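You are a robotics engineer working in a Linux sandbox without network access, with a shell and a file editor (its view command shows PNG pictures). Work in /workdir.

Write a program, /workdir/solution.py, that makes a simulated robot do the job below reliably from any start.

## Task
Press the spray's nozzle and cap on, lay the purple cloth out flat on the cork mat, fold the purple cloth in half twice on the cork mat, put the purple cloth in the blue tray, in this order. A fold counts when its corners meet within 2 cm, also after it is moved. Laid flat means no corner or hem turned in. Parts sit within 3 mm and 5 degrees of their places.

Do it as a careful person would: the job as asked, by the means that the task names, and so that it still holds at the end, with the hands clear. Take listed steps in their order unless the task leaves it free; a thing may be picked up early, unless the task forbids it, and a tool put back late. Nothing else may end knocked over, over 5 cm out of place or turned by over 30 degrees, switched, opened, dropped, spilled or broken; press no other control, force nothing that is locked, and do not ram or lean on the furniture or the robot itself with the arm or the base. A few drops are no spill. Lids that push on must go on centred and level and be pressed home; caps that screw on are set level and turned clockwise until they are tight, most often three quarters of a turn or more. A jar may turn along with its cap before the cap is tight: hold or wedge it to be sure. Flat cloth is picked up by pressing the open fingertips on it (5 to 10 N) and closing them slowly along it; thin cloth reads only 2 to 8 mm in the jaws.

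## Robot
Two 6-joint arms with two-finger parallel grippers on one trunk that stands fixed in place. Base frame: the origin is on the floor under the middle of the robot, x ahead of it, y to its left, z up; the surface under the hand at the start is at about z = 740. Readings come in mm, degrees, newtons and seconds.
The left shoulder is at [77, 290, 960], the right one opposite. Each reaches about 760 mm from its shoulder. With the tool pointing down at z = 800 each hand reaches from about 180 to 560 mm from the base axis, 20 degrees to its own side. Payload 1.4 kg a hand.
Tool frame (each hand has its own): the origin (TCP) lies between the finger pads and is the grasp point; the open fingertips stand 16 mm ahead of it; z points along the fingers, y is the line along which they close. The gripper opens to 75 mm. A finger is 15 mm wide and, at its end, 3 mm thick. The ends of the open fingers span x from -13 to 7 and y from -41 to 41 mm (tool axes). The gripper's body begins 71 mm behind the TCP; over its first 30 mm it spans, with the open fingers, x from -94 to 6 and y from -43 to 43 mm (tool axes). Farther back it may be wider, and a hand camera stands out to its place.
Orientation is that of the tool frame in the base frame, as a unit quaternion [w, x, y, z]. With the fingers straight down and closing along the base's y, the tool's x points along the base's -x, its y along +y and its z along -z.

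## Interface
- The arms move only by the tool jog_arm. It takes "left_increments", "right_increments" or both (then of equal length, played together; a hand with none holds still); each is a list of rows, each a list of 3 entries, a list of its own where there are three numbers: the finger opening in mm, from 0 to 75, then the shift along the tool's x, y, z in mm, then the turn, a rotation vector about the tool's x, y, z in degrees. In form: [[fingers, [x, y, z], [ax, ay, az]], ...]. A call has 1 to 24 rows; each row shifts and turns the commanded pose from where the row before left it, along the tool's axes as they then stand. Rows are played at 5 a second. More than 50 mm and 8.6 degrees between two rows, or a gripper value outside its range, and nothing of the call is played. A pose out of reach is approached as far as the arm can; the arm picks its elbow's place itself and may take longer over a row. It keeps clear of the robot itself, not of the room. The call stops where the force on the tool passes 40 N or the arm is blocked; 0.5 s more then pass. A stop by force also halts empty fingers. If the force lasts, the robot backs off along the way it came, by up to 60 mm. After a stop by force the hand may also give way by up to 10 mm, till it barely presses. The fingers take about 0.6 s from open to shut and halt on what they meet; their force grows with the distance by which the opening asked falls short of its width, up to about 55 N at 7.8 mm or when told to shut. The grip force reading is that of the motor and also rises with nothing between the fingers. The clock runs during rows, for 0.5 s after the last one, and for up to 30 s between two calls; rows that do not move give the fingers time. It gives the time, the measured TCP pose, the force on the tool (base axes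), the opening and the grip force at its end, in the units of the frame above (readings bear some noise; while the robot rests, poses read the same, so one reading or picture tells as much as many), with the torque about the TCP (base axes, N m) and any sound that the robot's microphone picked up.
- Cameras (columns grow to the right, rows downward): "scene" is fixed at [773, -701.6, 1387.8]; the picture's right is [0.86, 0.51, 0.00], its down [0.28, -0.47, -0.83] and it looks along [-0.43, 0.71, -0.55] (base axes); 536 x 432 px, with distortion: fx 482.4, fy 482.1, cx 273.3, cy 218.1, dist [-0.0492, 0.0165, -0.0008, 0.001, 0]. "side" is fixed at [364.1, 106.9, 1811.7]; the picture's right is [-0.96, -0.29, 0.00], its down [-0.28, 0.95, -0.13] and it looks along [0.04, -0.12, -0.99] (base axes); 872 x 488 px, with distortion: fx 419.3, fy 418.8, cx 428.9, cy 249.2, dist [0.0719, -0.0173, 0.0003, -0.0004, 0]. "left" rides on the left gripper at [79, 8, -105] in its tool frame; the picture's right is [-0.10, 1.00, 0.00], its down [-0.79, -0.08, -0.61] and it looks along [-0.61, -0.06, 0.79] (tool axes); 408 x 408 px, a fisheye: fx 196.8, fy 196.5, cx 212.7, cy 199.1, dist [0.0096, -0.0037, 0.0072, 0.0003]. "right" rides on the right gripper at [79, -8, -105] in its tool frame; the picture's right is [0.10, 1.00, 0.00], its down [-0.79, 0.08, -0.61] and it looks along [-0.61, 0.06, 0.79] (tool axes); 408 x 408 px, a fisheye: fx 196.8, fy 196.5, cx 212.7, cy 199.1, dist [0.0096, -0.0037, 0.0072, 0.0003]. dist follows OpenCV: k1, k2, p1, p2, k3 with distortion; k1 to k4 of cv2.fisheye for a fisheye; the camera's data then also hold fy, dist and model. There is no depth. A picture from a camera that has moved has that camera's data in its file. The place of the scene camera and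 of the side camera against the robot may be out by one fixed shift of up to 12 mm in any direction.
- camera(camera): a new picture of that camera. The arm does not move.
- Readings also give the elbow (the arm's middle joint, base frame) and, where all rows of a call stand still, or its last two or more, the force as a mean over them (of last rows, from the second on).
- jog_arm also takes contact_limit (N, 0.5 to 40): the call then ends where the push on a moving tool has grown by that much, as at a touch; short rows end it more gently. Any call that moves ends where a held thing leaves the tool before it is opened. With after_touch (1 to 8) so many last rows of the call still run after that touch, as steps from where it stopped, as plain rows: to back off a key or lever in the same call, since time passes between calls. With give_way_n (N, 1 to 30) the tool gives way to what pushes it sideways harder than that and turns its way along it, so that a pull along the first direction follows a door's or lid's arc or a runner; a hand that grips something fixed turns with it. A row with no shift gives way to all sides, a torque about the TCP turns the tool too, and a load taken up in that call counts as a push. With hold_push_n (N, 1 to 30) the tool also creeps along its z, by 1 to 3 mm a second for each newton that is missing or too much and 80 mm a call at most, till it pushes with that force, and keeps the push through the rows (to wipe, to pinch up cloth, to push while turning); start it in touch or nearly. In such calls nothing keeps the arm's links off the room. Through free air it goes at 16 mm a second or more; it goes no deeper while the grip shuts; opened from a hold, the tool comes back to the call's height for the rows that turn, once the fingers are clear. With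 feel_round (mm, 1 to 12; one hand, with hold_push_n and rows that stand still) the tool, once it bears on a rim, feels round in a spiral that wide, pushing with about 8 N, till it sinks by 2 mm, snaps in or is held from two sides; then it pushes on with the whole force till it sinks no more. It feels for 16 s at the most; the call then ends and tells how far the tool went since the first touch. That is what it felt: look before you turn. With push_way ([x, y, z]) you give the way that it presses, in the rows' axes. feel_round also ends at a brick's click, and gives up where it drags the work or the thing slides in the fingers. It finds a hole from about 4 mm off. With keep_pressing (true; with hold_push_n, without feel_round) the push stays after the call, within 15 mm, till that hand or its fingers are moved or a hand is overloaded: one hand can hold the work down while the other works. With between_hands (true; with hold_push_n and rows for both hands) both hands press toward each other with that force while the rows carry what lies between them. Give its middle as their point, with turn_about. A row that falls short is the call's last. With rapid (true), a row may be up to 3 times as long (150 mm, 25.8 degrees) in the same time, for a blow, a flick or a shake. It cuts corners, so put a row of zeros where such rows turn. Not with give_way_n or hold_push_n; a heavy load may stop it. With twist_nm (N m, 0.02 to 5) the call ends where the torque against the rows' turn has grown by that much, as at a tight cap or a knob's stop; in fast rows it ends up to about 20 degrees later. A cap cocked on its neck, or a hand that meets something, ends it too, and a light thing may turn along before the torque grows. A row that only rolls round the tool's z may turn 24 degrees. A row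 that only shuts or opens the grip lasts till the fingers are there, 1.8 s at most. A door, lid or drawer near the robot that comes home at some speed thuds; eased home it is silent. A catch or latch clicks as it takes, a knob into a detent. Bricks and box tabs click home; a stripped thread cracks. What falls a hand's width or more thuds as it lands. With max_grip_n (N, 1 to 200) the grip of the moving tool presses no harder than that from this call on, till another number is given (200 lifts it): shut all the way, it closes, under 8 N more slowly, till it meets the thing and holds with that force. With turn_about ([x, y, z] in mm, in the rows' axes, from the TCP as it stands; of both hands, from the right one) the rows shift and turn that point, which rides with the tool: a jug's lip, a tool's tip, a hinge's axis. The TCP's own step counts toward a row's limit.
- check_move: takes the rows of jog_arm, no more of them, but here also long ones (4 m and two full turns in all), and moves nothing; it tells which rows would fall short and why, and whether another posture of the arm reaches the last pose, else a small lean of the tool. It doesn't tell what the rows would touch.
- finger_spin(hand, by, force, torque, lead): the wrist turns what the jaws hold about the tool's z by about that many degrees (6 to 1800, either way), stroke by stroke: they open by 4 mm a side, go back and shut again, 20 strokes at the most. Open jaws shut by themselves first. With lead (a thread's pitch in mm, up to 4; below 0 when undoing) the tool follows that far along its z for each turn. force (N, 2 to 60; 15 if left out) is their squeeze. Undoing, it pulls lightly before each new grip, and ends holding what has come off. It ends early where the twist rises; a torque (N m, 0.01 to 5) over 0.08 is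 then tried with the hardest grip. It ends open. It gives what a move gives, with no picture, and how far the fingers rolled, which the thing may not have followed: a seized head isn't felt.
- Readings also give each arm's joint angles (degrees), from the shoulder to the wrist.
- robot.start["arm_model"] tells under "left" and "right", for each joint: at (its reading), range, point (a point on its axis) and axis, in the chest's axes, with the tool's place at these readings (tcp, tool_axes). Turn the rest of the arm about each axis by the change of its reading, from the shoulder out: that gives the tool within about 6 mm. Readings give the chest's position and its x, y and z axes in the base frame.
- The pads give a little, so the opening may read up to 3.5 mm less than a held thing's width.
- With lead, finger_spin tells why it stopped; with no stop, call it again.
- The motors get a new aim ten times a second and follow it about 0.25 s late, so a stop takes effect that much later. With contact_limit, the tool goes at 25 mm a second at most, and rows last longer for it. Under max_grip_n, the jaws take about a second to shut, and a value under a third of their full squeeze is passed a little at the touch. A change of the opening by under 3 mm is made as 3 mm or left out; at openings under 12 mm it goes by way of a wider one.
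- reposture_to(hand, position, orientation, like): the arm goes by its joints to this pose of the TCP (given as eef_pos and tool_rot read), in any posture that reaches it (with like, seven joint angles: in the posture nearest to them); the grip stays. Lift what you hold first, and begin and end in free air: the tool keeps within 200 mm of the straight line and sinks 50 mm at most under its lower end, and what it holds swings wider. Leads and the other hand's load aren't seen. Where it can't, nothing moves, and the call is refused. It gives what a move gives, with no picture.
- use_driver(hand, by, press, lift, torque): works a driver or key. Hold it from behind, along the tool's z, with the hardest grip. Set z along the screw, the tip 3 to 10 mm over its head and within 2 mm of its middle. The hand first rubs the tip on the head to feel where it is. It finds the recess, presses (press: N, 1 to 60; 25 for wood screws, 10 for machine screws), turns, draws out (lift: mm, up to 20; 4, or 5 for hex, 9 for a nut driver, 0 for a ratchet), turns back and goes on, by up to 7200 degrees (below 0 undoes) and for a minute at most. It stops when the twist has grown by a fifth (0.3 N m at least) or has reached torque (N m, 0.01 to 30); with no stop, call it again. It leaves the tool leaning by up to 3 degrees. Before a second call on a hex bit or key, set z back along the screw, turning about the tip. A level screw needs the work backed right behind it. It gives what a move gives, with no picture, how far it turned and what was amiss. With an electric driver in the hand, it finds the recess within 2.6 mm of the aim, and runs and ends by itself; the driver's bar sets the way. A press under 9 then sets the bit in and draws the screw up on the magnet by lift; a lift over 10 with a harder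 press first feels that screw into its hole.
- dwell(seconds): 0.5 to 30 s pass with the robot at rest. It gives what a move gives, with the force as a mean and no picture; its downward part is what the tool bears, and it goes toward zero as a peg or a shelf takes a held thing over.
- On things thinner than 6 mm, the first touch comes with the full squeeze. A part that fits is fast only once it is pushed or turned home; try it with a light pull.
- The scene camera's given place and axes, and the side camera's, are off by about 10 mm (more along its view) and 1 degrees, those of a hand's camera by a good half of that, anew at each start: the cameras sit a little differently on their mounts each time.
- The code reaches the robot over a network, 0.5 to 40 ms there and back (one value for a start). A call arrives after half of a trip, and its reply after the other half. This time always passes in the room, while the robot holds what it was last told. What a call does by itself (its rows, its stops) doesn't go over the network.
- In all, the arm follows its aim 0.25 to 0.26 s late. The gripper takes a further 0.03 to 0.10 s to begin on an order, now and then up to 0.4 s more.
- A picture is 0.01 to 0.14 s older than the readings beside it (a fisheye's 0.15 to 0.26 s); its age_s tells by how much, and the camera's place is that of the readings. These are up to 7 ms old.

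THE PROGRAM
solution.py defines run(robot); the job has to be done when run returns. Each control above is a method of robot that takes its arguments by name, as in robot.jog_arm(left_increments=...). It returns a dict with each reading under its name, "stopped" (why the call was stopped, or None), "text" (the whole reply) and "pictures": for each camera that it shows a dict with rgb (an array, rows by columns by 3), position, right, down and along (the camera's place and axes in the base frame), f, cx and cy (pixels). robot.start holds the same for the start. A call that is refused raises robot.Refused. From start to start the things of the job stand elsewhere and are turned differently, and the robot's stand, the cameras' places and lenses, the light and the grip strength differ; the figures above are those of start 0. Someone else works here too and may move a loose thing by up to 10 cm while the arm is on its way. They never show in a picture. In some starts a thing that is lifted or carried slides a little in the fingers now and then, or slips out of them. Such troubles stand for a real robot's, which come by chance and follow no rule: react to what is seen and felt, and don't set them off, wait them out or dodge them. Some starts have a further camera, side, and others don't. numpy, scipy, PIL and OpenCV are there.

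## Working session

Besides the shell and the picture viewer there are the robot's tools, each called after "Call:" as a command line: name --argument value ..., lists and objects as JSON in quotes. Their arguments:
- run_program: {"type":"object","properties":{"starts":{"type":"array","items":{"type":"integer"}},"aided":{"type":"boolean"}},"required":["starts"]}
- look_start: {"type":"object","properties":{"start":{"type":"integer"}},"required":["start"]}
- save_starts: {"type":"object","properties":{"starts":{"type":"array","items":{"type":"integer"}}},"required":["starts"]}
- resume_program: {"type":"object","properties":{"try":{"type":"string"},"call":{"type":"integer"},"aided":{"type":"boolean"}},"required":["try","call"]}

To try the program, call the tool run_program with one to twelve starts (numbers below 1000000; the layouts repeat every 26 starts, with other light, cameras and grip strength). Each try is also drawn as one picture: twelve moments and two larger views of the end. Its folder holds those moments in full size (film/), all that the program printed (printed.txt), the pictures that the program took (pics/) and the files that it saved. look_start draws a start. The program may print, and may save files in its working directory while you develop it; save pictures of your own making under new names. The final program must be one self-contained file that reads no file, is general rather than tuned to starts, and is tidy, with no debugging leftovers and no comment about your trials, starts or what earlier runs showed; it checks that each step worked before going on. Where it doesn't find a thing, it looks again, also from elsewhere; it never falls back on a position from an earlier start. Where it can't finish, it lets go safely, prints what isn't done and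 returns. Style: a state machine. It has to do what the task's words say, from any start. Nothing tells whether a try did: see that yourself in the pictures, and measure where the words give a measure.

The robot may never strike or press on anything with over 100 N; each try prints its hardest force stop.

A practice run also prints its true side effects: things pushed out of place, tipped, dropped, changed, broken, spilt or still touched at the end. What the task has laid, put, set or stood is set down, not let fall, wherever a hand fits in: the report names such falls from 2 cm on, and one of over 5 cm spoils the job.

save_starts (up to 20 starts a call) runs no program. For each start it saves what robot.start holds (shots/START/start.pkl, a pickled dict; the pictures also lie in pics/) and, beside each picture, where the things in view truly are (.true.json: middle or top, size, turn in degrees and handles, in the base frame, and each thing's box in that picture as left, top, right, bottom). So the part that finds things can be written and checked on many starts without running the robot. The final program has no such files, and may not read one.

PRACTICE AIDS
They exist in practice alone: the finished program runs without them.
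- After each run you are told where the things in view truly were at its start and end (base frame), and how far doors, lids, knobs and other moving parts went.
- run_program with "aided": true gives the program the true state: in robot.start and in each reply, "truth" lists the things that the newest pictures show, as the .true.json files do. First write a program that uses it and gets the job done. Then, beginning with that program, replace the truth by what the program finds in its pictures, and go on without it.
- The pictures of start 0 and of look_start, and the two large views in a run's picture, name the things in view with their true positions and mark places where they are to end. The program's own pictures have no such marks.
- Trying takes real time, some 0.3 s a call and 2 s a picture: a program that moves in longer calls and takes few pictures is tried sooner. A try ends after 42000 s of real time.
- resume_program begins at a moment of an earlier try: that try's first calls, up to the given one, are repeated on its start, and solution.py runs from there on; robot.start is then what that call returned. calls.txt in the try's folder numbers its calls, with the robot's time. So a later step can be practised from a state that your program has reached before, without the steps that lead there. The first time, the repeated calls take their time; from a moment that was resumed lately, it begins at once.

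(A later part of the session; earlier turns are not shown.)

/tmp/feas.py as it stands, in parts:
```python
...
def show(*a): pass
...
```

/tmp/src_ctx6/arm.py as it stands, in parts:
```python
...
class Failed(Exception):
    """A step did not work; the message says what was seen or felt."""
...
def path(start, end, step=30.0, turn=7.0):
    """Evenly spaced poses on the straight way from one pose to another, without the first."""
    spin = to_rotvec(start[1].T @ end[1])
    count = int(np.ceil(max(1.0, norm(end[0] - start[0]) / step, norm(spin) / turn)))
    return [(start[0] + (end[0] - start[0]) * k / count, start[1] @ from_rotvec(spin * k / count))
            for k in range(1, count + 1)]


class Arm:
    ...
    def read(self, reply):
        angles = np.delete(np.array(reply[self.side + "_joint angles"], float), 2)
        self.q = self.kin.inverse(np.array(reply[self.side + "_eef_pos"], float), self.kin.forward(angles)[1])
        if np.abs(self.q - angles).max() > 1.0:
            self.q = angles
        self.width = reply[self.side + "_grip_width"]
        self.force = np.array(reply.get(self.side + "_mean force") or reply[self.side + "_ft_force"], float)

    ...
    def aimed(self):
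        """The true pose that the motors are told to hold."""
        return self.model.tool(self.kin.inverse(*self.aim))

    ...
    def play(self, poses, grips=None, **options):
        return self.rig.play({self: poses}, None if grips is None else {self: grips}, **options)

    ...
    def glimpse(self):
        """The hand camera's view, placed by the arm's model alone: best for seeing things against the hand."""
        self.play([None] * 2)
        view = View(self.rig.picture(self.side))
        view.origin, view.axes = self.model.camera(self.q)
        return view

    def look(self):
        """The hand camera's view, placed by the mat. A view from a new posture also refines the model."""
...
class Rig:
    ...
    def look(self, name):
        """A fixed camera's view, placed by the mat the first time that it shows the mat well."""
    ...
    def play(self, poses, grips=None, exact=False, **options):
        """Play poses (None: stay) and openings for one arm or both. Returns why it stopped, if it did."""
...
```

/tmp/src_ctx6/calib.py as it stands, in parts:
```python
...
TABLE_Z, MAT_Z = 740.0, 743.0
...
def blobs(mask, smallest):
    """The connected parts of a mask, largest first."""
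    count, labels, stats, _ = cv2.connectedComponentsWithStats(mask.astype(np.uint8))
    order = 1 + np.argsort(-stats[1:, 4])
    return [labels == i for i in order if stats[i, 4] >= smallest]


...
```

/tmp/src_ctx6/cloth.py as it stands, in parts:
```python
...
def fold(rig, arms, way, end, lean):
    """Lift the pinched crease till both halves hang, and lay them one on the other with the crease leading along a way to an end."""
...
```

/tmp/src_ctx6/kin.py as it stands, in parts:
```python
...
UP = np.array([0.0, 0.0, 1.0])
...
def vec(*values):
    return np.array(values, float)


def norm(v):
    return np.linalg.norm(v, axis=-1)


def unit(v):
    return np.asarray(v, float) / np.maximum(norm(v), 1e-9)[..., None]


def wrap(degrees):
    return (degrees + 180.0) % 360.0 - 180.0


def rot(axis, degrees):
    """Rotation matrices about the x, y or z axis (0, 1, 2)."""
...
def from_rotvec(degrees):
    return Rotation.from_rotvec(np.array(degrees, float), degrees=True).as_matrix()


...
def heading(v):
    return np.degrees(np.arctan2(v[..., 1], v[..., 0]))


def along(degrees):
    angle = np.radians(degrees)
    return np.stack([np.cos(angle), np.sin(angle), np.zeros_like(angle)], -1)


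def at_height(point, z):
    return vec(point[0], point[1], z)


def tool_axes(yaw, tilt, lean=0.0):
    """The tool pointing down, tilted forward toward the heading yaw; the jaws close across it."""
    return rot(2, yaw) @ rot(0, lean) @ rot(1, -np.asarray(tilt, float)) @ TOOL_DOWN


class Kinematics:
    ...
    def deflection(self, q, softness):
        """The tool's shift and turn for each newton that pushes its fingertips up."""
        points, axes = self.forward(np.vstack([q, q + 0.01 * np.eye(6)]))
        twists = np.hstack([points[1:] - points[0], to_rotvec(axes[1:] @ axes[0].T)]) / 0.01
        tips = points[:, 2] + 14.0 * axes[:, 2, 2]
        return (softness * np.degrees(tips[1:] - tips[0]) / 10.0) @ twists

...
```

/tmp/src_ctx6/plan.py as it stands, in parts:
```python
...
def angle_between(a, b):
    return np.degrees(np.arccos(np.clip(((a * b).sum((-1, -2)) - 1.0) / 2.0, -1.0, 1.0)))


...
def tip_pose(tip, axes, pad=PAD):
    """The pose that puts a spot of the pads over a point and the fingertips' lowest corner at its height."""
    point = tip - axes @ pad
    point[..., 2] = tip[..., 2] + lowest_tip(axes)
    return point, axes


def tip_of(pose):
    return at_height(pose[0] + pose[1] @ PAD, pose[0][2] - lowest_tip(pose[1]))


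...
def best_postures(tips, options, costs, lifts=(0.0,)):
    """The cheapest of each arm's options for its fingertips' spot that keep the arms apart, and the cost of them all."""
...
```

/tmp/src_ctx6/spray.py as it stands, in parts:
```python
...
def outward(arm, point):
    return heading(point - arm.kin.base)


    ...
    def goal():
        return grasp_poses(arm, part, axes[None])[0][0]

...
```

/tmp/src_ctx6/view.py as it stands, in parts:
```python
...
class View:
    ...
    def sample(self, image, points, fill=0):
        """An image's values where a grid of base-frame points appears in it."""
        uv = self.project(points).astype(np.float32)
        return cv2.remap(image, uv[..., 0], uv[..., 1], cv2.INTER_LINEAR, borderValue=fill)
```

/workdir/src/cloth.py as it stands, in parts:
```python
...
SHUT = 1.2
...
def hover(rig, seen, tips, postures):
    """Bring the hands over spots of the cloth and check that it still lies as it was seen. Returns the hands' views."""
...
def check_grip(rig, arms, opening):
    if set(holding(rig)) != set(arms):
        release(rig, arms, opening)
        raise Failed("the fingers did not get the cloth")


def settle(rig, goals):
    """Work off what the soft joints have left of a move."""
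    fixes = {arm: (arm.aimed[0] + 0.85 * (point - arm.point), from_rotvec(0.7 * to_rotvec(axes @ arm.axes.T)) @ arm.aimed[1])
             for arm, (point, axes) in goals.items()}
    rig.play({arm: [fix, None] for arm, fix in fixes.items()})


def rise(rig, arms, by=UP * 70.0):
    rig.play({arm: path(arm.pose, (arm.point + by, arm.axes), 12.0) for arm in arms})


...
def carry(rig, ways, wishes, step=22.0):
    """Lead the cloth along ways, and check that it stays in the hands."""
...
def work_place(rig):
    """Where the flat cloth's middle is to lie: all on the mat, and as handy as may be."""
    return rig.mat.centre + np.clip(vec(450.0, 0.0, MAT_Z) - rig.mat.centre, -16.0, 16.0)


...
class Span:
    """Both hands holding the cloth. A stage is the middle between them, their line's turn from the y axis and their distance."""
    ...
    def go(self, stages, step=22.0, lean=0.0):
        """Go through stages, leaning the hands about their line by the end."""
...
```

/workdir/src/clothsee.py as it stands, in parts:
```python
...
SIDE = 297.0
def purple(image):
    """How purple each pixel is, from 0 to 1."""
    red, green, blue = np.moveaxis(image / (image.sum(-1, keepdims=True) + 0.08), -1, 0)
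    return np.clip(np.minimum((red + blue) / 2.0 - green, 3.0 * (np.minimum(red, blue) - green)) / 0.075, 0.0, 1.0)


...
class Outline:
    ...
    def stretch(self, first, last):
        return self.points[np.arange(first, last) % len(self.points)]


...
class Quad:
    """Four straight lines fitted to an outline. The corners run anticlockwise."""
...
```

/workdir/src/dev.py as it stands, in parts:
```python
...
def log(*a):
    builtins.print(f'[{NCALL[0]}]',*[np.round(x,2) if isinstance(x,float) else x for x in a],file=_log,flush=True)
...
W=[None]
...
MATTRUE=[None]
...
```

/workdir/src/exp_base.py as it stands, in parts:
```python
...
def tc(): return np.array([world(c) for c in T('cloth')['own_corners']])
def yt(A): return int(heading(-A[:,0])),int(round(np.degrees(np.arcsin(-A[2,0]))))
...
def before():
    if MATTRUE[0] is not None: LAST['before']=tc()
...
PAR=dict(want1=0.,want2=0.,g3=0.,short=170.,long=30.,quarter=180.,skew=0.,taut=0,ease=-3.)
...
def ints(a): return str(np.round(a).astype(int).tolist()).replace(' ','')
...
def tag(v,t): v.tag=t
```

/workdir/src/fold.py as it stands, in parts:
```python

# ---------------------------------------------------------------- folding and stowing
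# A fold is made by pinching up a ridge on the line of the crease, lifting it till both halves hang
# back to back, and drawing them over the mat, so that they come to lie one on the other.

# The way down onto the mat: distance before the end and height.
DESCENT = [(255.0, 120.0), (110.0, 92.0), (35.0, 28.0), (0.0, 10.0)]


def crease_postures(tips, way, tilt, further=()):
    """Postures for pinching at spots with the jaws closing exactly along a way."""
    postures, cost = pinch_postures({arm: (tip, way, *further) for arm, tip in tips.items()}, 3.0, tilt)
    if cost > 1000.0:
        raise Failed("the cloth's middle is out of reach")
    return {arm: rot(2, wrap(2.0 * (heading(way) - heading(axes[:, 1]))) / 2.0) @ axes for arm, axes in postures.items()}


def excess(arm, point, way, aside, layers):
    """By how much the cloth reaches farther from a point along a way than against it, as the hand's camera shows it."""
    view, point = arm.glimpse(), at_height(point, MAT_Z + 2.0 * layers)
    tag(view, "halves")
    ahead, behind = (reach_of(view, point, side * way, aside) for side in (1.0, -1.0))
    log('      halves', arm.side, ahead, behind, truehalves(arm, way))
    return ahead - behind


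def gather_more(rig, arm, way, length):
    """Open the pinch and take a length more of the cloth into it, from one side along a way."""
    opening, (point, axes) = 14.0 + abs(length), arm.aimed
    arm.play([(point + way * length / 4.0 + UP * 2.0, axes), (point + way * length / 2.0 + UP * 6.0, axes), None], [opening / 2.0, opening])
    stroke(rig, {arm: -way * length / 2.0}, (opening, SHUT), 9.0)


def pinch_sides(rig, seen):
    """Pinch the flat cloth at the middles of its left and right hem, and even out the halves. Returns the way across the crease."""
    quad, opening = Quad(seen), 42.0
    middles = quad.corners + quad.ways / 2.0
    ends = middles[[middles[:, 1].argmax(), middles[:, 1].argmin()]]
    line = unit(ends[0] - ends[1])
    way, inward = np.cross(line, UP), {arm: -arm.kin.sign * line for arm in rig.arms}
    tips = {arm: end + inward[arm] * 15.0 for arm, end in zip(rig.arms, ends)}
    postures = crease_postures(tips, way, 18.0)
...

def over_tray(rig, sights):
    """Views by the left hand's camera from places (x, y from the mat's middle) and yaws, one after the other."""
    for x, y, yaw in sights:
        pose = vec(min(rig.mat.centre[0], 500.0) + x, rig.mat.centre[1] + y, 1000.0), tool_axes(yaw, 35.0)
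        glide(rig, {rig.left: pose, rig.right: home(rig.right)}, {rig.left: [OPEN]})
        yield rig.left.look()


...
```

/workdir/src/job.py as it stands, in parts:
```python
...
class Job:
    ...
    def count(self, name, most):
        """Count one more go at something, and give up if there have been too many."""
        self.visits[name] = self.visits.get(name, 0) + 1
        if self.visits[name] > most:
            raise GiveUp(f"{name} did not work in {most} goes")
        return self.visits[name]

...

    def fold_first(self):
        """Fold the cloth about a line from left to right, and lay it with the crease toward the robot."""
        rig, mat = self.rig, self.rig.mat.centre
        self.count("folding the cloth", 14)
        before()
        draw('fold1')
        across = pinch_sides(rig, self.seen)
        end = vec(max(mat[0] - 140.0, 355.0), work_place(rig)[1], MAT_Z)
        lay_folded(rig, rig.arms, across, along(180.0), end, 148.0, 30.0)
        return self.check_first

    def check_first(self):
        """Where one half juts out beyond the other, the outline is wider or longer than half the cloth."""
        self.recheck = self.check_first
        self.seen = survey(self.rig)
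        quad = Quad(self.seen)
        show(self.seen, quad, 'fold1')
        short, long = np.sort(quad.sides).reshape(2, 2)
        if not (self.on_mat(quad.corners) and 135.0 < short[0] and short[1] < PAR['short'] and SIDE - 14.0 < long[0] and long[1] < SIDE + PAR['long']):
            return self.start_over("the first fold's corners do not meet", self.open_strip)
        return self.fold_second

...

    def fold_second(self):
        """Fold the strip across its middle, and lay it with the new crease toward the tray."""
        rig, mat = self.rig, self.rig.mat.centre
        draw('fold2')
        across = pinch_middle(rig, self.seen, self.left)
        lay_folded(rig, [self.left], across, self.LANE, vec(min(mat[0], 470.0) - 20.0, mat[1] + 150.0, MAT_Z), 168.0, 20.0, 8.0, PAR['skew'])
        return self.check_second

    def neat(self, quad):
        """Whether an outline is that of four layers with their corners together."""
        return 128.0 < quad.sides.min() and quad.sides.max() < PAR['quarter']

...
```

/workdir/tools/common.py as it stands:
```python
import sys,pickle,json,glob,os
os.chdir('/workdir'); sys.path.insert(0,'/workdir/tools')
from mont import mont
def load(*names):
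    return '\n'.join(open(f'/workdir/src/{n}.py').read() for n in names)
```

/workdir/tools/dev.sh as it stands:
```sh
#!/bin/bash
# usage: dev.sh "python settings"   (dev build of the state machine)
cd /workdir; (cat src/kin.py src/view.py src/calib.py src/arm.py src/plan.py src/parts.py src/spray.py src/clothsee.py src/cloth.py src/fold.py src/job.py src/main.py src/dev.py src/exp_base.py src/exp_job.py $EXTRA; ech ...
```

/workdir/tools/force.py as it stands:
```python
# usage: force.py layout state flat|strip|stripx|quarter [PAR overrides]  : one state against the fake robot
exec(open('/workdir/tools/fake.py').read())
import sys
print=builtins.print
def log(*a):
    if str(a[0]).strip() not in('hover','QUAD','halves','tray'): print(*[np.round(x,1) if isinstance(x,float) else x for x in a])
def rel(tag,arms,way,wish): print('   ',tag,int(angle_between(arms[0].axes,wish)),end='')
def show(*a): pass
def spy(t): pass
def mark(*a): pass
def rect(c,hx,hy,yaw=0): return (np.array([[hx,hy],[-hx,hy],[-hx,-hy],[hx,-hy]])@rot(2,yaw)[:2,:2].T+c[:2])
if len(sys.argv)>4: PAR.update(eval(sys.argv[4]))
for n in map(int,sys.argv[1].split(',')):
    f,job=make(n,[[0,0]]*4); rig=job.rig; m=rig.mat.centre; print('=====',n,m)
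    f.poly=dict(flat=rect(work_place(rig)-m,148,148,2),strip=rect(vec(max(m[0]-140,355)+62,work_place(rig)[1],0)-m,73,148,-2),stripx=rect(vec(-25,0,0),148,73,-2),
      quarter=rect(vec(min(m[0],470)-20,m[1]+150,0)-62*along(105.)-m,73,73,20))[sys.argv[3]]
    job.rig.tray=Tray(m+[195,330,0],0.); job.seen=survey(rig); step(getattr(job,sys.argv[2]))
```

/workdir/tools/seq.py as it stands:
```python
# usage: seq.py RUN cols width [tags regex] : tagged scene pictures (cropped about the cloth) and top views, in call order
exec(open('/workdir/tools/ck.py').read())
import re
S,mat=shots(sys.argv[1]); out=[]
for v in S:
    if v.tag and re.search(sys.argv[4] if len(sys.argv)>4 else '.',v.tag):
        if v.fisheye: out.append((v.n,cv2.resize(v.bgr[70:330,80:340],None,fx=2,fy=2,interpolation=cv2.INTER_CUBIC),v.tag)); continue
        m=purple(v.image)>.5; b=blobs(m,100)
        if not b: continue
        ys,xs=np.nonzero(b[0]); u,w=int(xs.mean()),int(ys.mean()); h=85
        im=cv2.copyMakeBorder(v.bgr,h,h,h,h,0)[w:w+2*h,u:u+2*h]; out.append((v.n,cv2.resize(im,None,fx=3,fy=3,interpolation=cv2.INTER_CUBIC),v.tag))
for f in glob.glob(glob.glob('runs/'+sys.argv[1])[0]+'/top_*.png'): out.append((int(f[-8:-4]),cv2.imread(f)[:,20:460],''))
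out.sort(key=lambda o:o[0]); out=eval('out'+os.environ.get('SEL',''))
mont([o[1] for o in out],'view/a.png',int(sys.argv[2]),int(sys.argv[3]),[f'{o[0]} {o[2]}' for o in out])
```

View /workdir/view/a.png

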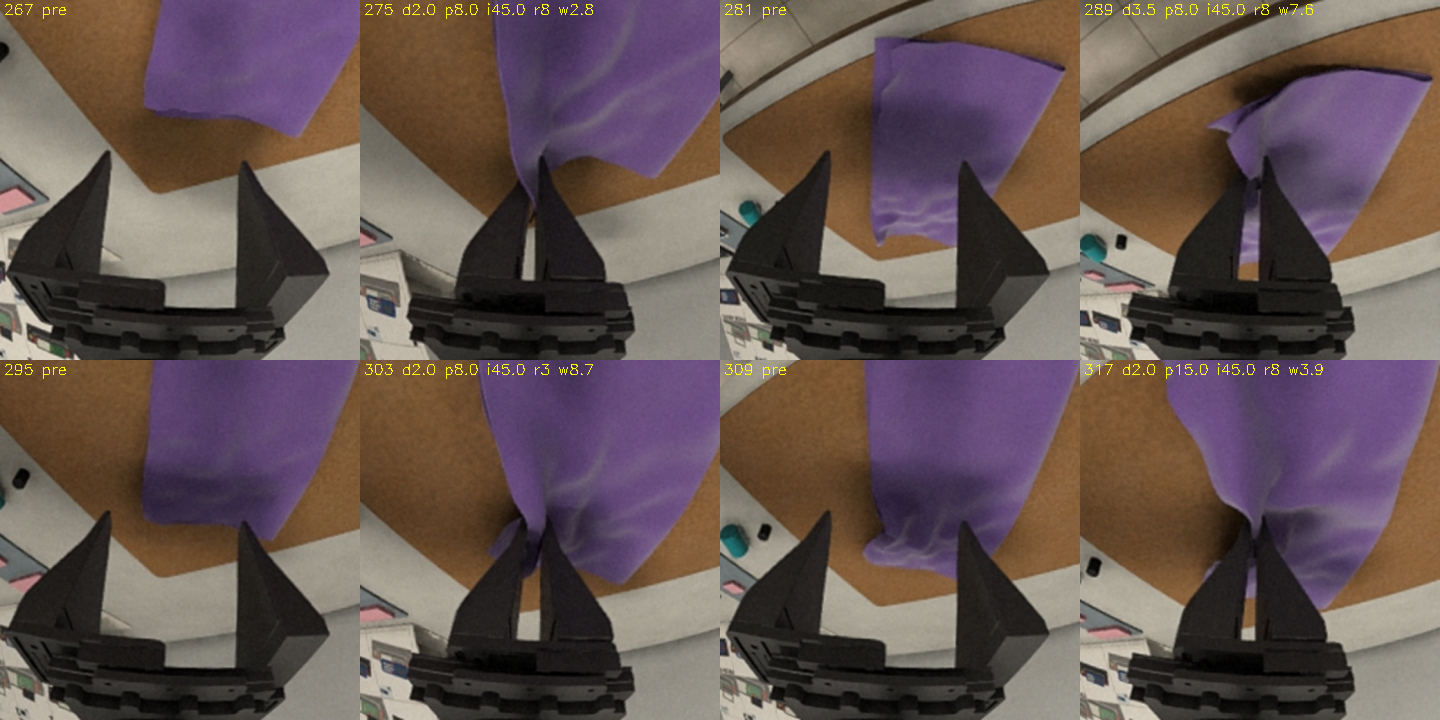

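```bash
cd /workdir
cp src/fold.py src/fold_crease.py; cp src/job.py src/job_crease.py
python3 - <<'E'
s=open('src/fold.py').read()
tail=s[s.index('def over_tray'):]
head='''

# ---------------------------------------------------------------- folding and stowing
# For a fold, both hands take one edge by its corners and lift it till the cloth hangs. They draw the free
# half onto the mat, turn back, and put the held corners on the free ones, which their cameras show.

class Rake:
    """A hold near an edge: one finger pins the cloth while the other rakes the edge toward it.

    The pin's place and the stroke are given along the way into the cloth and along the edge, from the edge's end."""

    def __init__(self, pin, stroke):
        self.pin, self.stroke = np.array(pin, float), np.array(stroke, float)

    def at(self, end, way, side):
        return end + self.pin @ [way, side], self.stroke @ [way, side]


def rake_postures(spots, strokes, like=None):
    """Postures with level jaws that close along strokes."""
    tilts = np.arange(-35.0, 56.0, 2.5)
    options = {arm: np.vstack([tool_axes(np.full_like(tilts, heading(stroke) + turn), tilts) for turn in (-90.0, 90.0)])
               for arm, stroke in strokes.items()}
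    costs = {arm: angle_between(options[arm], like[arm]) if like else np.tile((tilts - 15.0) ** 2 / 40.0, 2)
             + 0.2 * np.abs(wrap(heading(-options[arm][..., 0]) - outward(arm, spots[arm]))) for arm in strokes}
    postures, cost = best_postures(spots, options, costs, (0.0, 60.0))
    log('   postures', [yt(p) for p in postures.values()], round(cost))
    if cost > 1000.0:
        raise Failed("the cloth's corners are out of reach")
    return postures


def scrape(rig, pins, strokes, postures, openings, dip, push, lead=0.0):
    """Press the fingertips down and move one finger of each hand along a stroke, while the other stays on its pin.

    The moving finger is held a dip lower than the other, and the hand leads against its friction."""
    def pose(arm, opening, height, ahead=0.0):
        way = unit(strokes[arm])
        axes = from_rotvec(np.cross(way, UP) * np.degrees(dip / max(opening, 20.0))) @ postures[arm]
        return tip_pose(pins[arm] + way * (ahead - opening / 2.0) + UP * (height - abs(dip) / 2.0), axes)

    def command(arm, goal, force):
        give = arm.kin.deflection(arm.q, arm.LINK_GIVE + arm.MOTOR_GIVE) * -force
        (point, axes), (aim, aim_axes) = hovers[arm], arm.aimed
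        return goal[0] + aim - point + give[:3], from_rotvec(give[3:]) @ aim_axes @ axes.T @ goal[1]

    first, steps = openings[0], np.linspace(*openings, 9)[1:]
    hovers = {arm: pose(arm, first, PAR['hov']) for arm in pins}
    rig.play({arm: path(arm.aimed, hovers[arm], 15.0) + [None] for arm in pins}, dict.fromkeys(pins, [first]))
    for _ in range(2):
        settle(rig, hovers)
    down = [(first, 6.0, 0.0, 0.0), (first, 2.0, 0.0, 0.0), (first, 2.0, 0.0, push / 2.0)] + [(first, 2.0, 0.0, push)] * 3
    rows = down + [(opening, 2.0, lead * min(k + 1, 3) / 3.0, push) for k, opening in enumerate(steps)]
    rig.play({arm: [command(arm, pose(arm, *row[:3]), row[3]) for row in rows] + [None] * 2 for arm in pins},
             dict.fromkeys(pins, [row[0] for row in rows]), exact=True, max_grip_n=200.0)
    log('   scrape', [(arm.side[0], ints(rot(2, -heading(strokes[arm])) @ (tip_of(arm.pose) + unit(strokes[arm]) * arm.width / 2 - pins[arm])), arm.width, round(arm.force[2])) for arm in pins])


def corner_in(view, near, way, side):
    """The corner near a point from which the cloth's edges run along a way and to a side, and how far the cloth stays from it."""
    steps = np.arange(-70.0, 90.0)
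    grid = at_height(near, MAT_Z + 2.0) + steps[:, None, None] * way + steps[None, :, None] * side
    patches = blobs(ndimage.binary_opening(view.sample(purple(view.image), grid) > 0.5, iterations=2), 600)
    if not patches:
        raise Failed("the cloth's corner is not to be seen")
    cells = np.argwhere(patches[0])
    tip, edges = cells[cells.sum(1).argmin()], []
    for axis in (0, 1):
        lines = np.arange(tip[1 - axis] + 10, min(tip[1 - axis] + 45, len(steps)))
        edges.append(np.median(patches[0].argmax(axis)[lines]) if len(lines) else tip[axis])
    onward, aside = (tip + edges) / 2.0 + steps[0] - 0.5
    return at_height(near, MAT_Z) + onward * way + aside * side, norm(cells - edges).min()


class Edge:
    """An edge of the cloth between its ends for the left and the right hand, with the rakes that are to hold it."""

    def __init__(self, ends, rakes):
        self.ends, self.rakes = ends, rakes
        left, right = ends.values()
        self.way, self.length = np.cross(unit(left - right), UP), norm(left - right)
        self.sides = {arm: arm.kin.sign * unit(right - left) for arm in ends}
        self.pins, self.strokes = ({arm: rakes[arm].at(ends[arm], self.way, self.sides[arm])[k] for arm in ends} for k in (0, 1))
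        self.opening = max(norm(stroke) for stroke in self.strokes.values())

    @classmethod
    def facing(cls, rig, quad, way, rakes):
        """The edge of a quadrangle that faces most against a way."""
        side = (np.cross(quad.ways, UP) / quad.sides[:, None] @ way).argmin()
        return cls({rig.left: quad.corners[side], rig.right: quad.corners[(side + 1) % 4]}, dict(zip(rig.arms, rakes)))

    def seen_in(self, views):
        """The same edge with its ends where the hands' views show them."""
        found = {arm: corner_in(views[arm], end, self.way, self.sides[arm]) for arm, end in self.ends.items()}
        for arm in found: tag(views[arm], 'corner'); log('   corner', arm.side, ints(rot(2, -heading(self.way)) @ (found[arm][0] - self.ends[arm])), 'gap', round(found[arm][1]), nearest(found[arm][0], self.way))
        return Edge({arm: corner for arm, (corner, _) in found.items()}, self.rakes)


def take_edge(rig, seen, edge, layers):
    """Take an edge of some layers at both ends. Returns it as it was seen from close by."""
    tips = {arm: pin - edge.strokes[arm] / 2.0 for arm, pin in edge.pins.items()}
    postures = rake_postures(tips, edge.strokes)
    close = edge.seen_in(hover(rig, seen, tips, postures))
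    pins = {arm: pin + close.ends[arm] - edge.ends[arm] for arm, pin in edge.pins.items()}
    scrape(rig, pins, edge.strokes, postures, (edge.opening, SHUT), PAR['dip'] * layers, 8.0, PAR['lead'])
    held('taken', edge.way)
    check_grip(rig, rig.arms, edge.opening)
    return close


def fold_over(rig, edge, hem, way, layers):
    """Hang the cloth from a held edge, lay its free edge down at a place, and put the held corners on the free ones."""
    def stage(onward, height):
        return vec(*(hem + way * onward + UP * height), heading(way), width)

    span = Span(rig)
    first, width = span.first, span.first[4]
    span.go([first + vec(*(along(first[3]) * 40.0 + UP * 110.0), 0.0, 0.0), stage(-PAR['drag'], 305.0)], 30.0)
    if PAR['taut'][layers - 1]:
        width = span.stretch(width + 25.0)
    held('hang', way)
    span.go([stage(45.0 - PAR['drag'], 235.0), stage(94.0, 235.0), stage(PAR['turn'], 130.0)])
    held('turn', way)
    span.go([stage(110.0, 112.0), stage(80.0, 90.0)])
    free = Edge({arm: hem + arm.kin.sign * np.cross(UP, way) * edge.length / 2.0 for arm in rig.arms}, edge.rakes)
    free = free.seen_in({arm: arm.glimpse() for arm in rig.arms})
    middle, line = sum(free.pins.values()) / 2.0 - free.way * PAR['over'][layers - 1], free.pins[rig.left] - free.pins[rig.right]
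    line *= np.clip(norm(line) + PAR['wide'], width - 12.0, width + PAR['widest']) / norm(line)
    pins = {arm: middle + arm.kin.sign * line / 2.0 for arm in rig.arms}
    postures = rake_postures(pins, free.strokes, {arm: rot(2, heading(free.way)) @ span.axes[arm] for arm in pins})
    height = UP * (PAR['h'] + 2.0 * layers)
    carry(rig, {arm: [pin + free.way * 12.0 + UP * 48.0, pin + height] for arm, pin in pins.items()}, {arm: [postures[arm]] * 2 for arm in pins}, 14.0)
    settle(rig, {arm: tip_pose(pin + height, postures[arm]) for arm, pin in pins.items()})
    held('down', free.way)
    rig.play({arm: [(arm.aimed[0] - free.strokes[arm] * k / 12.0, arm.aimed[1]) for k in range(1, 7)] for arm in pins},
             dict.fromkeys(pins, np.linspace(SHUT, free.opening + 6.0, 7)[1:]))
    rise(rig, rig.arms, UP * 30.0)
    lying('released', free)
    if PAR['smooth']:
        pins = {arm: pin + unit(free.strokes[arm]) * 8.0 + UP * layers for arm, pin in pins.items()}
        rig.play({arm: path(arm.aimed, tip_pose(pin + UP * 38.0, postures[arm])) + [None] * 2 for arm, pin in pins.items()}, dict.fromkeys(pins, [4.0]))
        scrape(rig, pins, free.strokes, postures, (4.0, free.opening + 8.0), -PAR['smooth'], 6.0)
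        rise(rig, rig.arms, UP * 30.0)
        lying('smoothed', free)
    rise(rig, rig.arms, UP * 40.0)


'''
mid=s[s.index('def crease_postures'):s.index('def excess')]
open('src/fold.py','w').write(head+mid+tail)
j=open('src/job.py').read()
a=j.index('    def fold_first'); b=j.index('    def check_first')
j=j[:a]+'''    def fold_first(self):
        """Fold the near edge onto the far one, along a lane that leaves the strip where both hands fit at its near end."""
        rig, way = self.rig, along(PAR['lane1'])
        self.count("folding the cloth", 14)
        before()
        draw('fold1')
        edge = take_edge(rig, self.seen, Edge.facing(rig, Quad(self.seen), along(0.0), [Rake(*g) for g in PAR['g1']]), 1)
        middle = rig.mat.centre + np.clip(vec(460.0, -70.0, MAT_Z) - rig.mat.centre, [-8.0, 10.0, 0.0], [8.0, 10.0, 0.0])
        fold_over(rig, edge, middle - way * SIDE / 4.0, way, 1)
        return self.check_first

'''+j[b:]
a=j.index('    def fold_second'); b=j.index('    def neat')
j=j[:a]+'''    def fold_second(self):
        """Fold the strip's near end onto its far one."""
        rig, way = self.rig, along(PAR['lane2'])
        draw('fold2')
        edge = take_edge(rig, self.seen, Edge.facing(rig, Quad(self.seen), along(PAR['lane1'] - 90.0), [Rake(*g) for g in PAR['g2']]), 2)
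        middle = vec(max(rig.mat.centre[0] - 60.0, PAR['mid2']), rig.mat.centre[1] + PAR['y2'], MAT_Z)
        fold_over(rig, edge, middle - way * SIDE / 4.0, way, 2)
        return self.check_second

'''+j[b:]
open('src/job.py','w').write(j)
E
cat > src/exp_fold3.py <<'E'

PAR.update(hov=12., dip=1.3, lead=6., drag=70., turn=180., taut=(0,0), over=(0.,0.), wide=0., widest=4., h=9., smooth=1.5, lane1=62., lane2=20., mid2=440., y2=50.,
    g1=(((34,16),(44,0)),((25,25),(31,31))), g2=(((45,18),(55,0)),((45,24),(55,0))))
def nearest(p,way):
    if MATTRUE[0] is None: return ''
    d=(tc()-p)@rot(2,heading(way)); return ' '.join(f'{i}:{ints(d[i])}' for i in np.argsort(norm(d))[:2] if norm(d[i])<50)
def held(tag,way):
    if MATTRUE[0] is None: return
    rig=W[0].rig; rig.look('scene').tag=tag
    if globals().get('HANDS') and tag in HANDS:
        for a in rig.arms: a.glimpse().tag=tag
    log('   ',tag,[(a.side[0],yt(a.axes),a.width,nearest(tip_of(a.pose),way)) for a in rig.arms],'all',ints((tc()-at_height(tip_of(rig.left.pose)+tip_of(rig.right.pose),1486)/2)@rot(2,heading(way))) if tag in('hang','turn') else '')
def lying(tag,edge):
    if MATTRUE[0] is None: return
    rig=W[0].rig
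    for a in rig.arms: a.glimpse().tag=tag
    C=tc(); out=[]
    for a,e in edge.ends.items():
        d=np.column_stack([(C-e)@edge.way,(C-e)@edge.sides[a],C[:,2]-MAT_Z]); out.append(a.side[0]+' '+' '.join(f'{i}:{ints(d[i])}' for i in range(4) if norm(d[i])<70))
    log('   ',tag,*out)
def draw(*a): pass
E
sed -i 's#src/exp_job.py \$EXTRA#src/exp_job.py src/exp_fold3.py $EXTRA#' tools/dev.sh
tools/dev.sh "NOSPRAY=1;NOREC=1;TMAX=520;CHECK=('stow_cloth',);STOP=('open_strip','open_square','stow_cloth');PAR.update(short=190,quarter=220);Job.on_mat=lambda s,p:True"; cat tools/fake.py | head -70
```

```text
# kinematic stand-in robot with a flat painted cloth, for catching code errors and unreachable plans
exec(open('/workdir/tools/ck.py').read())
class Fake:
    class Refused(Exception): pass
    def __init__(s,n,poly):
        s.start=pickle.load(open(f'/workdir/shots/{n}/start.pkl','rb')); s.start.pop('truth',None)
        import json
        s.mat=np.array([t for t in json.load(open(f'/workdir/shots/{n}/pics/000_scene.true.json'))['things'] if 'cork' in t['name']][0]['top'])
        s.poly=poly; s.t=0; s.kin={};s.pose={};s.mount={};s.w={}; s.bad=0
        for a in('left','right'):
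            s.kin[a]=Kinematics(s.start['arm_model'][a],s.start['chest position'])
            s.pose[a]=s.kin[a].forward(np.delete(np.array(s.start[a+'_joint angles']),2)); v=_View(s.start['pictures'][a])
            p,A=s.pose[a]; s.mount[a]=A.T@(v.origin-p),A.T@v.axes; s.w[a]=75.
    def jog_arm(s,**k):
        for a in s.kin:
            for g,d,r in k.get(a+'_increments',[]):
                assert norm(np.array(d))<=50 and norm(np.array(r))<=8.6
                p,A=s.pose[a]; s.pose[a]=p+A@d,A@from_rotvec(r); s.w[a]=max(g,2.5) if s.pose[a][0][2]<800 or s.w[a]==2.5 else g
                m=s.kin[a].margin(s.kin[a].inverse(*s.pose[a]))
                if m<-2 and s.bad<s.t: s.bad=s.t+20; print('   FAKE out of reach',a,s.pose[a][0],round(m,1))
            if 'hold_push_n' in k and a+'_increments' in k: s.pose[a]=tip_pose(at_height(tip_of(s.pose[a]),745),s.pose[a][1])
        s.t+=.5+.2*max(len(k.get(a+'_increments',[])) for a in s.kin)
        r=dict(t=s.t,stopped=None,text='')
        for a in s.kin:
            r.update({a+'_joint angles':np.insert(s.kin[a].inverse(*s.pose[a]),2,0),a+'_eef_pos':s.pose[a][0],a+'_grip_width':s.w[a],a+'_ft_force':[0,0,0]})
        return r
    def camera(s,camera):
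        pic=dict(s.start['pictures'][camera])
        if camera in s.kin:
            p,A=s.pose[camera]; R=A@s.mount[camera][1]; pic.update(position=p+A@s.mount[camera][0],right=R[:,0],down=R[:,1],along=R[:,2])
        v=_View(pic); h,w=v.image.shape[:2]; P=v.on_plane(np.stack(np.meshgrid(np.arange(0,w,.5)-.25,np.arange(0,h,.5)-.25),-1),743)[...,:2]-s.mat[:2]
        im=np.full(P.shape[:2]+(3,),190,np.uint8); im[(np.abs(P)<MAT_HALF).all(-1)]=(170,122,78)
        for poly,col in ((np.array([[85,220],[305,220],[305,440],[85,440]]),(60,110,180)),(np.array(s.poly),(150,110,195))):
            M=np.zeros((1600,1600),np.uint8); cv2.fillPoly(M,[np.int32(poly[:,::-1]+800)],1); I=np.clip(np.round(P+800),0,1599).astype(int); im[M[I[...,0],I[...,1]]>0]=col
        pic['rgb']=cv2.resize(im,(w,h),interpolation=cv2.INTER_AREA); return dict(pictures={camera:pic})
def make(n,poly):
    f=Fake(n,poly); W[0]=w=Wrap(f); job=Job(w); w.rig=job.rig; job.loose=[]
    job.rig.mat=Mat(f.mat,0.)
    for a in job.rig.arms: a.empty=1.2; a.model.x[:]=0; a.model.learn=lambda *k:None
    glide(job.rig,{a:home(a) for a in job.rig.arms})
    return f,job
def step(state):
    t=time.process_time()
    try: nxt=state()
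    except Failed as e: print('FAILED',state.__name__,e); return None
    print('>>',state.__name__,'->',nxt and nxt.__name__,'cpu',round(time.process_time()-t,1)); return nxt
os.chdir('/tmp')
```

```bash
cd /workdir; python3 - <<'E'
s=open('tools/force.py').read()
s=s.replace("strip=rect(vec(max(m[0]-140,355)+62,work_place(rig)[1],0)-m,73,148,-2)","strip=rect(np.clip(vec(460.,-70.,743.)-m,[-8,10,0],[8,10,0]),148,73,-28)")
s=s.replace("quarter=rect(vec(min(m[0],470)-20,m[1]+150,0)-62*along(105.)-m,73,73,20)","quarter=rect(vec(max(m[0]-60,PAR['mid2'])-m[0],PAR['y2'],0),73,73,PAR['lane2'])")
open('tools/force.py','w').write(s)
E
cat tools/ck.py | head -20; tools/py tools/force.py 3 fold_first flat 2>&1 | tail -20 | cut -c1-200; tools/py tools/force.py 0,1,2,3,10,18 fold_second strip 2>&1 | grep -E "=====|postures|FAIL|>>|Error|FAKE" | cut -c1-200
```

```text
from common import *
import os
_cwd=os.getcwd(); os.chdir('/tmp'); exec(open('/workdir/solution.py').read()); os.chdir(_cwd)
def log(*a): print(*[np.round(x,2) if isinstance(x,float) else x for x in a])
def ck(run,k=-1):
    fs=sorted(glob.glob(f'/workdir/runs/{run}/ck_*.pkl'),key=lambda f:float(f.split('ck_')[1][:-4]))
    s,n,MATTRUE[0],tr=pickle.load(open(fs[k],'rb')); rig,extra=_dec(s,{}); return rig,extra
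def shots(run):
    d=pickle.load(open(glob.glob(f'/workdir/runs/{run}')[0]+'/shots.pkl','rb'));out=[]
    for s in d['shots']:
        v=_View(s['pic']);v.__dict__.update(s);v.bgr=np.ascontiguousarray(s['pic']['rgb'][...,::-1]);out.append(v)
    mat=Mat(d['mat'][0],0);mat.axes=d['mat'][1]
    return out,mat
def tru(v,mat,name,key='centre'):
    t=[t for n,t in v.truth.items() if name in n][0]
    return mat.centre+(np.array(t[key],float)-v.truth['cork mat']['top'])@mat.axes.T
def over(v,part,col,im,k=3):
    for p in v.project(part.contour(v)[0]): cv2.circle(im,tuple(np.int32((p+.5)*k)),1,col,-1)
def crop(v,parts,half=70,k=3):
    im=cv2.resize(v.bgr,None,fx=k,fy=k,interpolation=cv2.INTER_CUBIC)
===== 3 [488. -20. 743.]
   postures [(-87, 15), (-42, 15)] 25
   corner left [-1,3,0] gap 1 
   corner right [-1,0,0] gap 1 
   scrape [('l', '[2,3,-2]', 2.5, 0), ('r', '[2,2,-2]', 2.5, 0)]
   corner left [-70,-42,0] gap 13 
   corner right [10,-35,0] gap 8 
   postures [(-12, 15), (32, 22)] 13
   scrape [('l', '[4,4,-3]', 52.0, 0), ('r', '[2,7,-6]', 52.0, 0)]
>> fold_first -> check_first cpu 3.6
===== 0 [438. -20. 743.]
   postures [(-117, 38), (62, 38)] 44
   postures [(-39, 42), (140, 20)] 29
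>> fold_second -> check_second cpu 3.5
===== 1 [538. -70. 743.]
   postures [(-117, 38), (62, 38)] 47
   postures [(-37, 50), (142, 2)] 165
>> fold_second -> check_second cpu 3.6
===== 2 [388. -20. 743.]
   postures [(-118, 50), (61, 20)] 141
   postures [(-53, 45), (126, 20)] 15
>> fold_second -> check_second cpu 3.4
===== 3 [488. -20. 743.]
   postures [(-118, 38), (61, 38)] 45
   postures [(-37, 45), (142, 18)] 56
>> fold_second -> check_second cpu 3.4
===== 10 [538. -20. 743.]
   postures [(-117, 38), (62, 38)] 47
   postures [(-35, 50), (144, 5)] 140
   FAKE out of reach right [522.3 -38.3 785.8] -2.6
>> fold_second -> check_second cpu 3.5
===== 18 [438.  30. 743.]
   postures [(-118, 38), (61, 38)] 45
   postures [(-39, 40), (140, 22)] 22
>> fold_second -> check_second cpu 3.3
```

Call:
resume_program --try "052_start3" --call 259 --aided true

```text
start 3: the program ran to its end; ended at 440 s after 50 calls; force stops 0; side effects: none; picture: runs/057_start3/film.png
truly, at the start (base frame, mm): screen spray bottle middle [352.0, -407.0, 797.0], turned -98.0 degrees; black spray nozzle middle [435.0, -234.0, 748.0], turned -66.0 degrees; teal spray cap middle [425.0, -281.0, 753.0], turned -25.0 degrees; purple cloth middle [435.0, 336.0, 760.0], its own corners [[512.0, 374.0, 743.0], [502.0, 288.0, 742.0], [373.0, 289.0, 741.0], [401.0, 379.0, 793.0]], 24% lying open; cork mat top [488.0, -20.0, 743.0], turned -90.0 degrees; blue tray top [683.0, 310.0, 744.0], turned -90.0 degrees; new display middle [441.0, -406.0, 755.0], turned -90.0 degrees; cracked display middle [508.0, -557.0, 775.0], turned -90.0 degrees; blue keypad cover middle [508.0, -583.0, 777.0], turned -90.0 degrees; small parts board middle [513.0, -406.0, 746.0], turned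 -90.0 degrees
truly, at the end (base frame, mm): screen spray bottle middle [352.0, -407.0, 797.0], turned -98.0 degrees; black spray nozzle middle [435.0, -234.0, 748.0], turned -66.0 degrees; teal spray cap middle [425.0, -281.0, 753.0], turned -25.0 degrees; purple cloth middle [438.0, 45.0, 750.0], its own corners [[419.0, -31.0, 747.0], [425.0, -33.0, 763.0], [440.0, -41.0, 750.0], [402.0, -31.0, 744.0]], 23% lying open; cork mat top [488.0, -20.0, 743.0], turned -90.0 degrees; blue tray top [683.0, 310.0, 744.0], turned -90.0 degrees; new display middle [441.0, -406.0, 755.0], turned -90.0 degrees; small parts board middle [513.0, -406.0, 746.0], turned -90.0 degrees; blue tray middle [683.0, 310.0, 755.0], turned -90.0 degrees
```

Call:
resume_program --try "048_start3" --call 214 --aided true

```text
start 3: the program ran to its end; ended at 390 s after 50 calls; force stops 0; side effects: none; picture: runs/058_start3/film.png
truly, at the start (base frame, mm): screen spray bottle middle [352.0, -407.0, 797.0], turned -98.0 degrees; black spray nozzle middle [435.0, -234.0, 748.0], turned -66.0 degrees; teal spray cap middle [425.0, -281.0, 753.0], turned -25.0 degrees; purple cloth middle [435.0, 336.0, 760.0], its own corners [[512.0, 374.0, 743.0], [502.0, 288.0, 742.0], [373.0, 289.0, 741.0], [401.0, 379.0, 793.0]], 24% lying open; cork mat top [488.0, -20.0, 743.0], turned -90.0 degrees; blue tray top [683.0, 310.0, 744.0], turned -90.0 degrees; new display middle [441.0, -406.0, 755.0], turned -90.0 degrees; cracked display middle [508.0, -557.0, 775.0], turned -90.0 degrees; blue keypad cover middle [508.0, -583.0, 777.0], turned -90.0 degrees; small parts board middle [513.0, -406.0, 746.0], turned -90.0 degrees
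truly, at the end (base frame, mm): screen spray bottle middle [352.0, -407.0, 797.0], turned -98.0 degrees; black spray nozzle middle [435.0, -234.0, 748.0], turned -66.0 degrees; teal spray cap middle [425.0, -281.0, 753.0], turned -25.0 degrees; purple cloth middle [486.0, -7.0, 748.0], its own corners [[328.0, -6.0, 748.0], [341.0, -14.0, 744.0], [592.0, -115.0, 749.0], [592.0, -122.0, 747.0]], 47% lying open; cork mat top [488.0, -20.0, 743.0], turned -90.0 degrees; blue tray top [683.0, 310.0, 744.0], turned -90.0 degrees; new display middle [441.0, -406.0, 755.0], turned -90.0 degrees; small parts board middle [513.0, -406.0, 746.0], turned -90.0 degrees; blue tray middle [683.0, 310.0, 755.0], turned -90.0 degrees
```

```bash
cd /workdir; for r in 057 058; do grep -vE "hover|STATE|postures|QUAD" runs/${r}_start3/dev.txt | cut -c1-250 | head -50; done; tools/py tools/seq.py 057_start3 5 290 'taken|hang|turn|corner|down|released|smoothed'
```

```text
[270]    corner left [-2,-6,0] gap 3 
[270]    corner right [-2,2,0] gap 6 0:[4,-2,7] 1:[7,9,13]
[274]    scrape [('l', '[-2,-3,-1]', 3.1, 8), ('r', '[2,8,0]', 8.1, 10)]
[275]     taken [('l', (-122, 36), 3.1, ''), ('r', (66, 39), 8.1, '1:[-1,-9,15] 0:[-7,-17,13]')] all 
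[277]     hang [('l', (-77, 38), 3.1, ''), ('r', (114, 39), 3.4, '1:[1,-6,12] 0:[1,-13,4]')] all [[3,-66,309],[3,-59,317],[33,-60,58],[20,-48,42]]
[279]     turn [('l', (-73, 36), 3.1, ''), ('r', (121, 36), 3.4, '0:[-2,-12,5] 1:[-3,-5,12]')] all [[-2,-65,137],[-2,-59,144],[-118,-73,6],[-147,-51,1]]
[284]    corner left [39,9,0] gap 3 
[284]    corner right [30,14,0] gap 21 3:[1,9,1] 2:[28,-14,6]
[287]     down [('l', (-74, 35), 3.1, ''), ('r', (107, 40), 3.4, '0:[0,-13,6] 1:[1,-6,13]')] all 
[293]     released l  r 0:[19,7,16] 1:[38,11,17] 2:[30,-12,6] 3:[-2,12,1]
[298]    scrape [('l', '[13,-8,3]', 62.7, 7), ('r', '[4,4,0]', 63.0, 9)]
[303]     smoothed l  r 0:[15,3,4] 1:[20,-1,20] 2:[32,-13,7] 3:[-2,7,1]
[309]    TRUE fold2 0.23 top 769.0 sides [17. 21. 40. 17.] z [ 4. 20.  7.  1.]
[309]    MISS2 fold2 max 39 first ['[-6,2,-16]', '[-38,10,-6]'] second ['[-17,0,-3]', '[15,-8,-13]']
[309] PRINT the second fold's corners do not meet: laying it out again
[309] END 440.4 {'finding the mat': 1, 'finding the tray': 1, 'laying the cloth flat': 6}
[225]    corner left [1,-1,0] gap 1 1:[2,2,4]
[225]    corner right [2,5,0] gap 8 2:[-1,5,1]
[229]    scrape [('l', '[-3,0,0]', 1.7, 10), ('r', '[-2,2,1]', 2.0, 15)]
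[230]     taken [('l', (-90, 15), 1.7, '1:[-2,6,8]'), ('r', (-45, 14), 2.0, '2:[2,-1,4]')] all 
[232]     hang [('l', (-41, 30), 1.7, '1:[1,6,7]'), ('r', (0, 24), 1.7, '2:[0,0,2]')] all [[-28,148,41],[1,128,313],[0,-122,306],[-12,-143,42]]
[234]     turn [('l', (-25, 15), 1.7, '1:[-2,6,7]'), ('r', (13, 48), 1.7, '2:[1,-2,8]')] all [[-175,134,7],[0,128,139],[-2,-124,137],[-154,-154,9]]
[239]    corner left [8,-7,0] gap 2 0:[-1,1,7]
[239]    corner right [28,-12,0] gap 4 3:[-2,5,9]
[242]     down [('l', (-24, 15), 1.7, '1:[0,6,8] 0:[-36,18,0]'), ('r', (20, 20), 1.7, '2:[2,1,5] 3:[-29,-23,-4]')] all 
[248]     released l 0:[-5,2,8] 1:[-1,16,5] r 2:[7,14,4] 3:[-2,4,6]
[253]    scrape [('l', '[4,3,0]', 52.4, 10), ('r', '[3,-2,-2]', 51.5, 9)]
[258]     smoothed l 0:[-2,1,5] 1:[-4,16,1] r 2:[7,8,6] 3:[1,5,4]
[264]    TRUE fold1 0.47 top 767.0 sides [ 16. 271.   7. 288.] z [5. 1. 6. 4.]
[264]    MISS1 [[0,1],[3,2]] ['[-13,8,4]', '[0,-7,-2]']
[264] PRINT the first fold's corners do not meet: laying it out again
[264] END 389.7 {'finding the mat': 1, 'finding the tray': 1, 'laying the cloth flat': 6, 'folding the cloth': 1}
```

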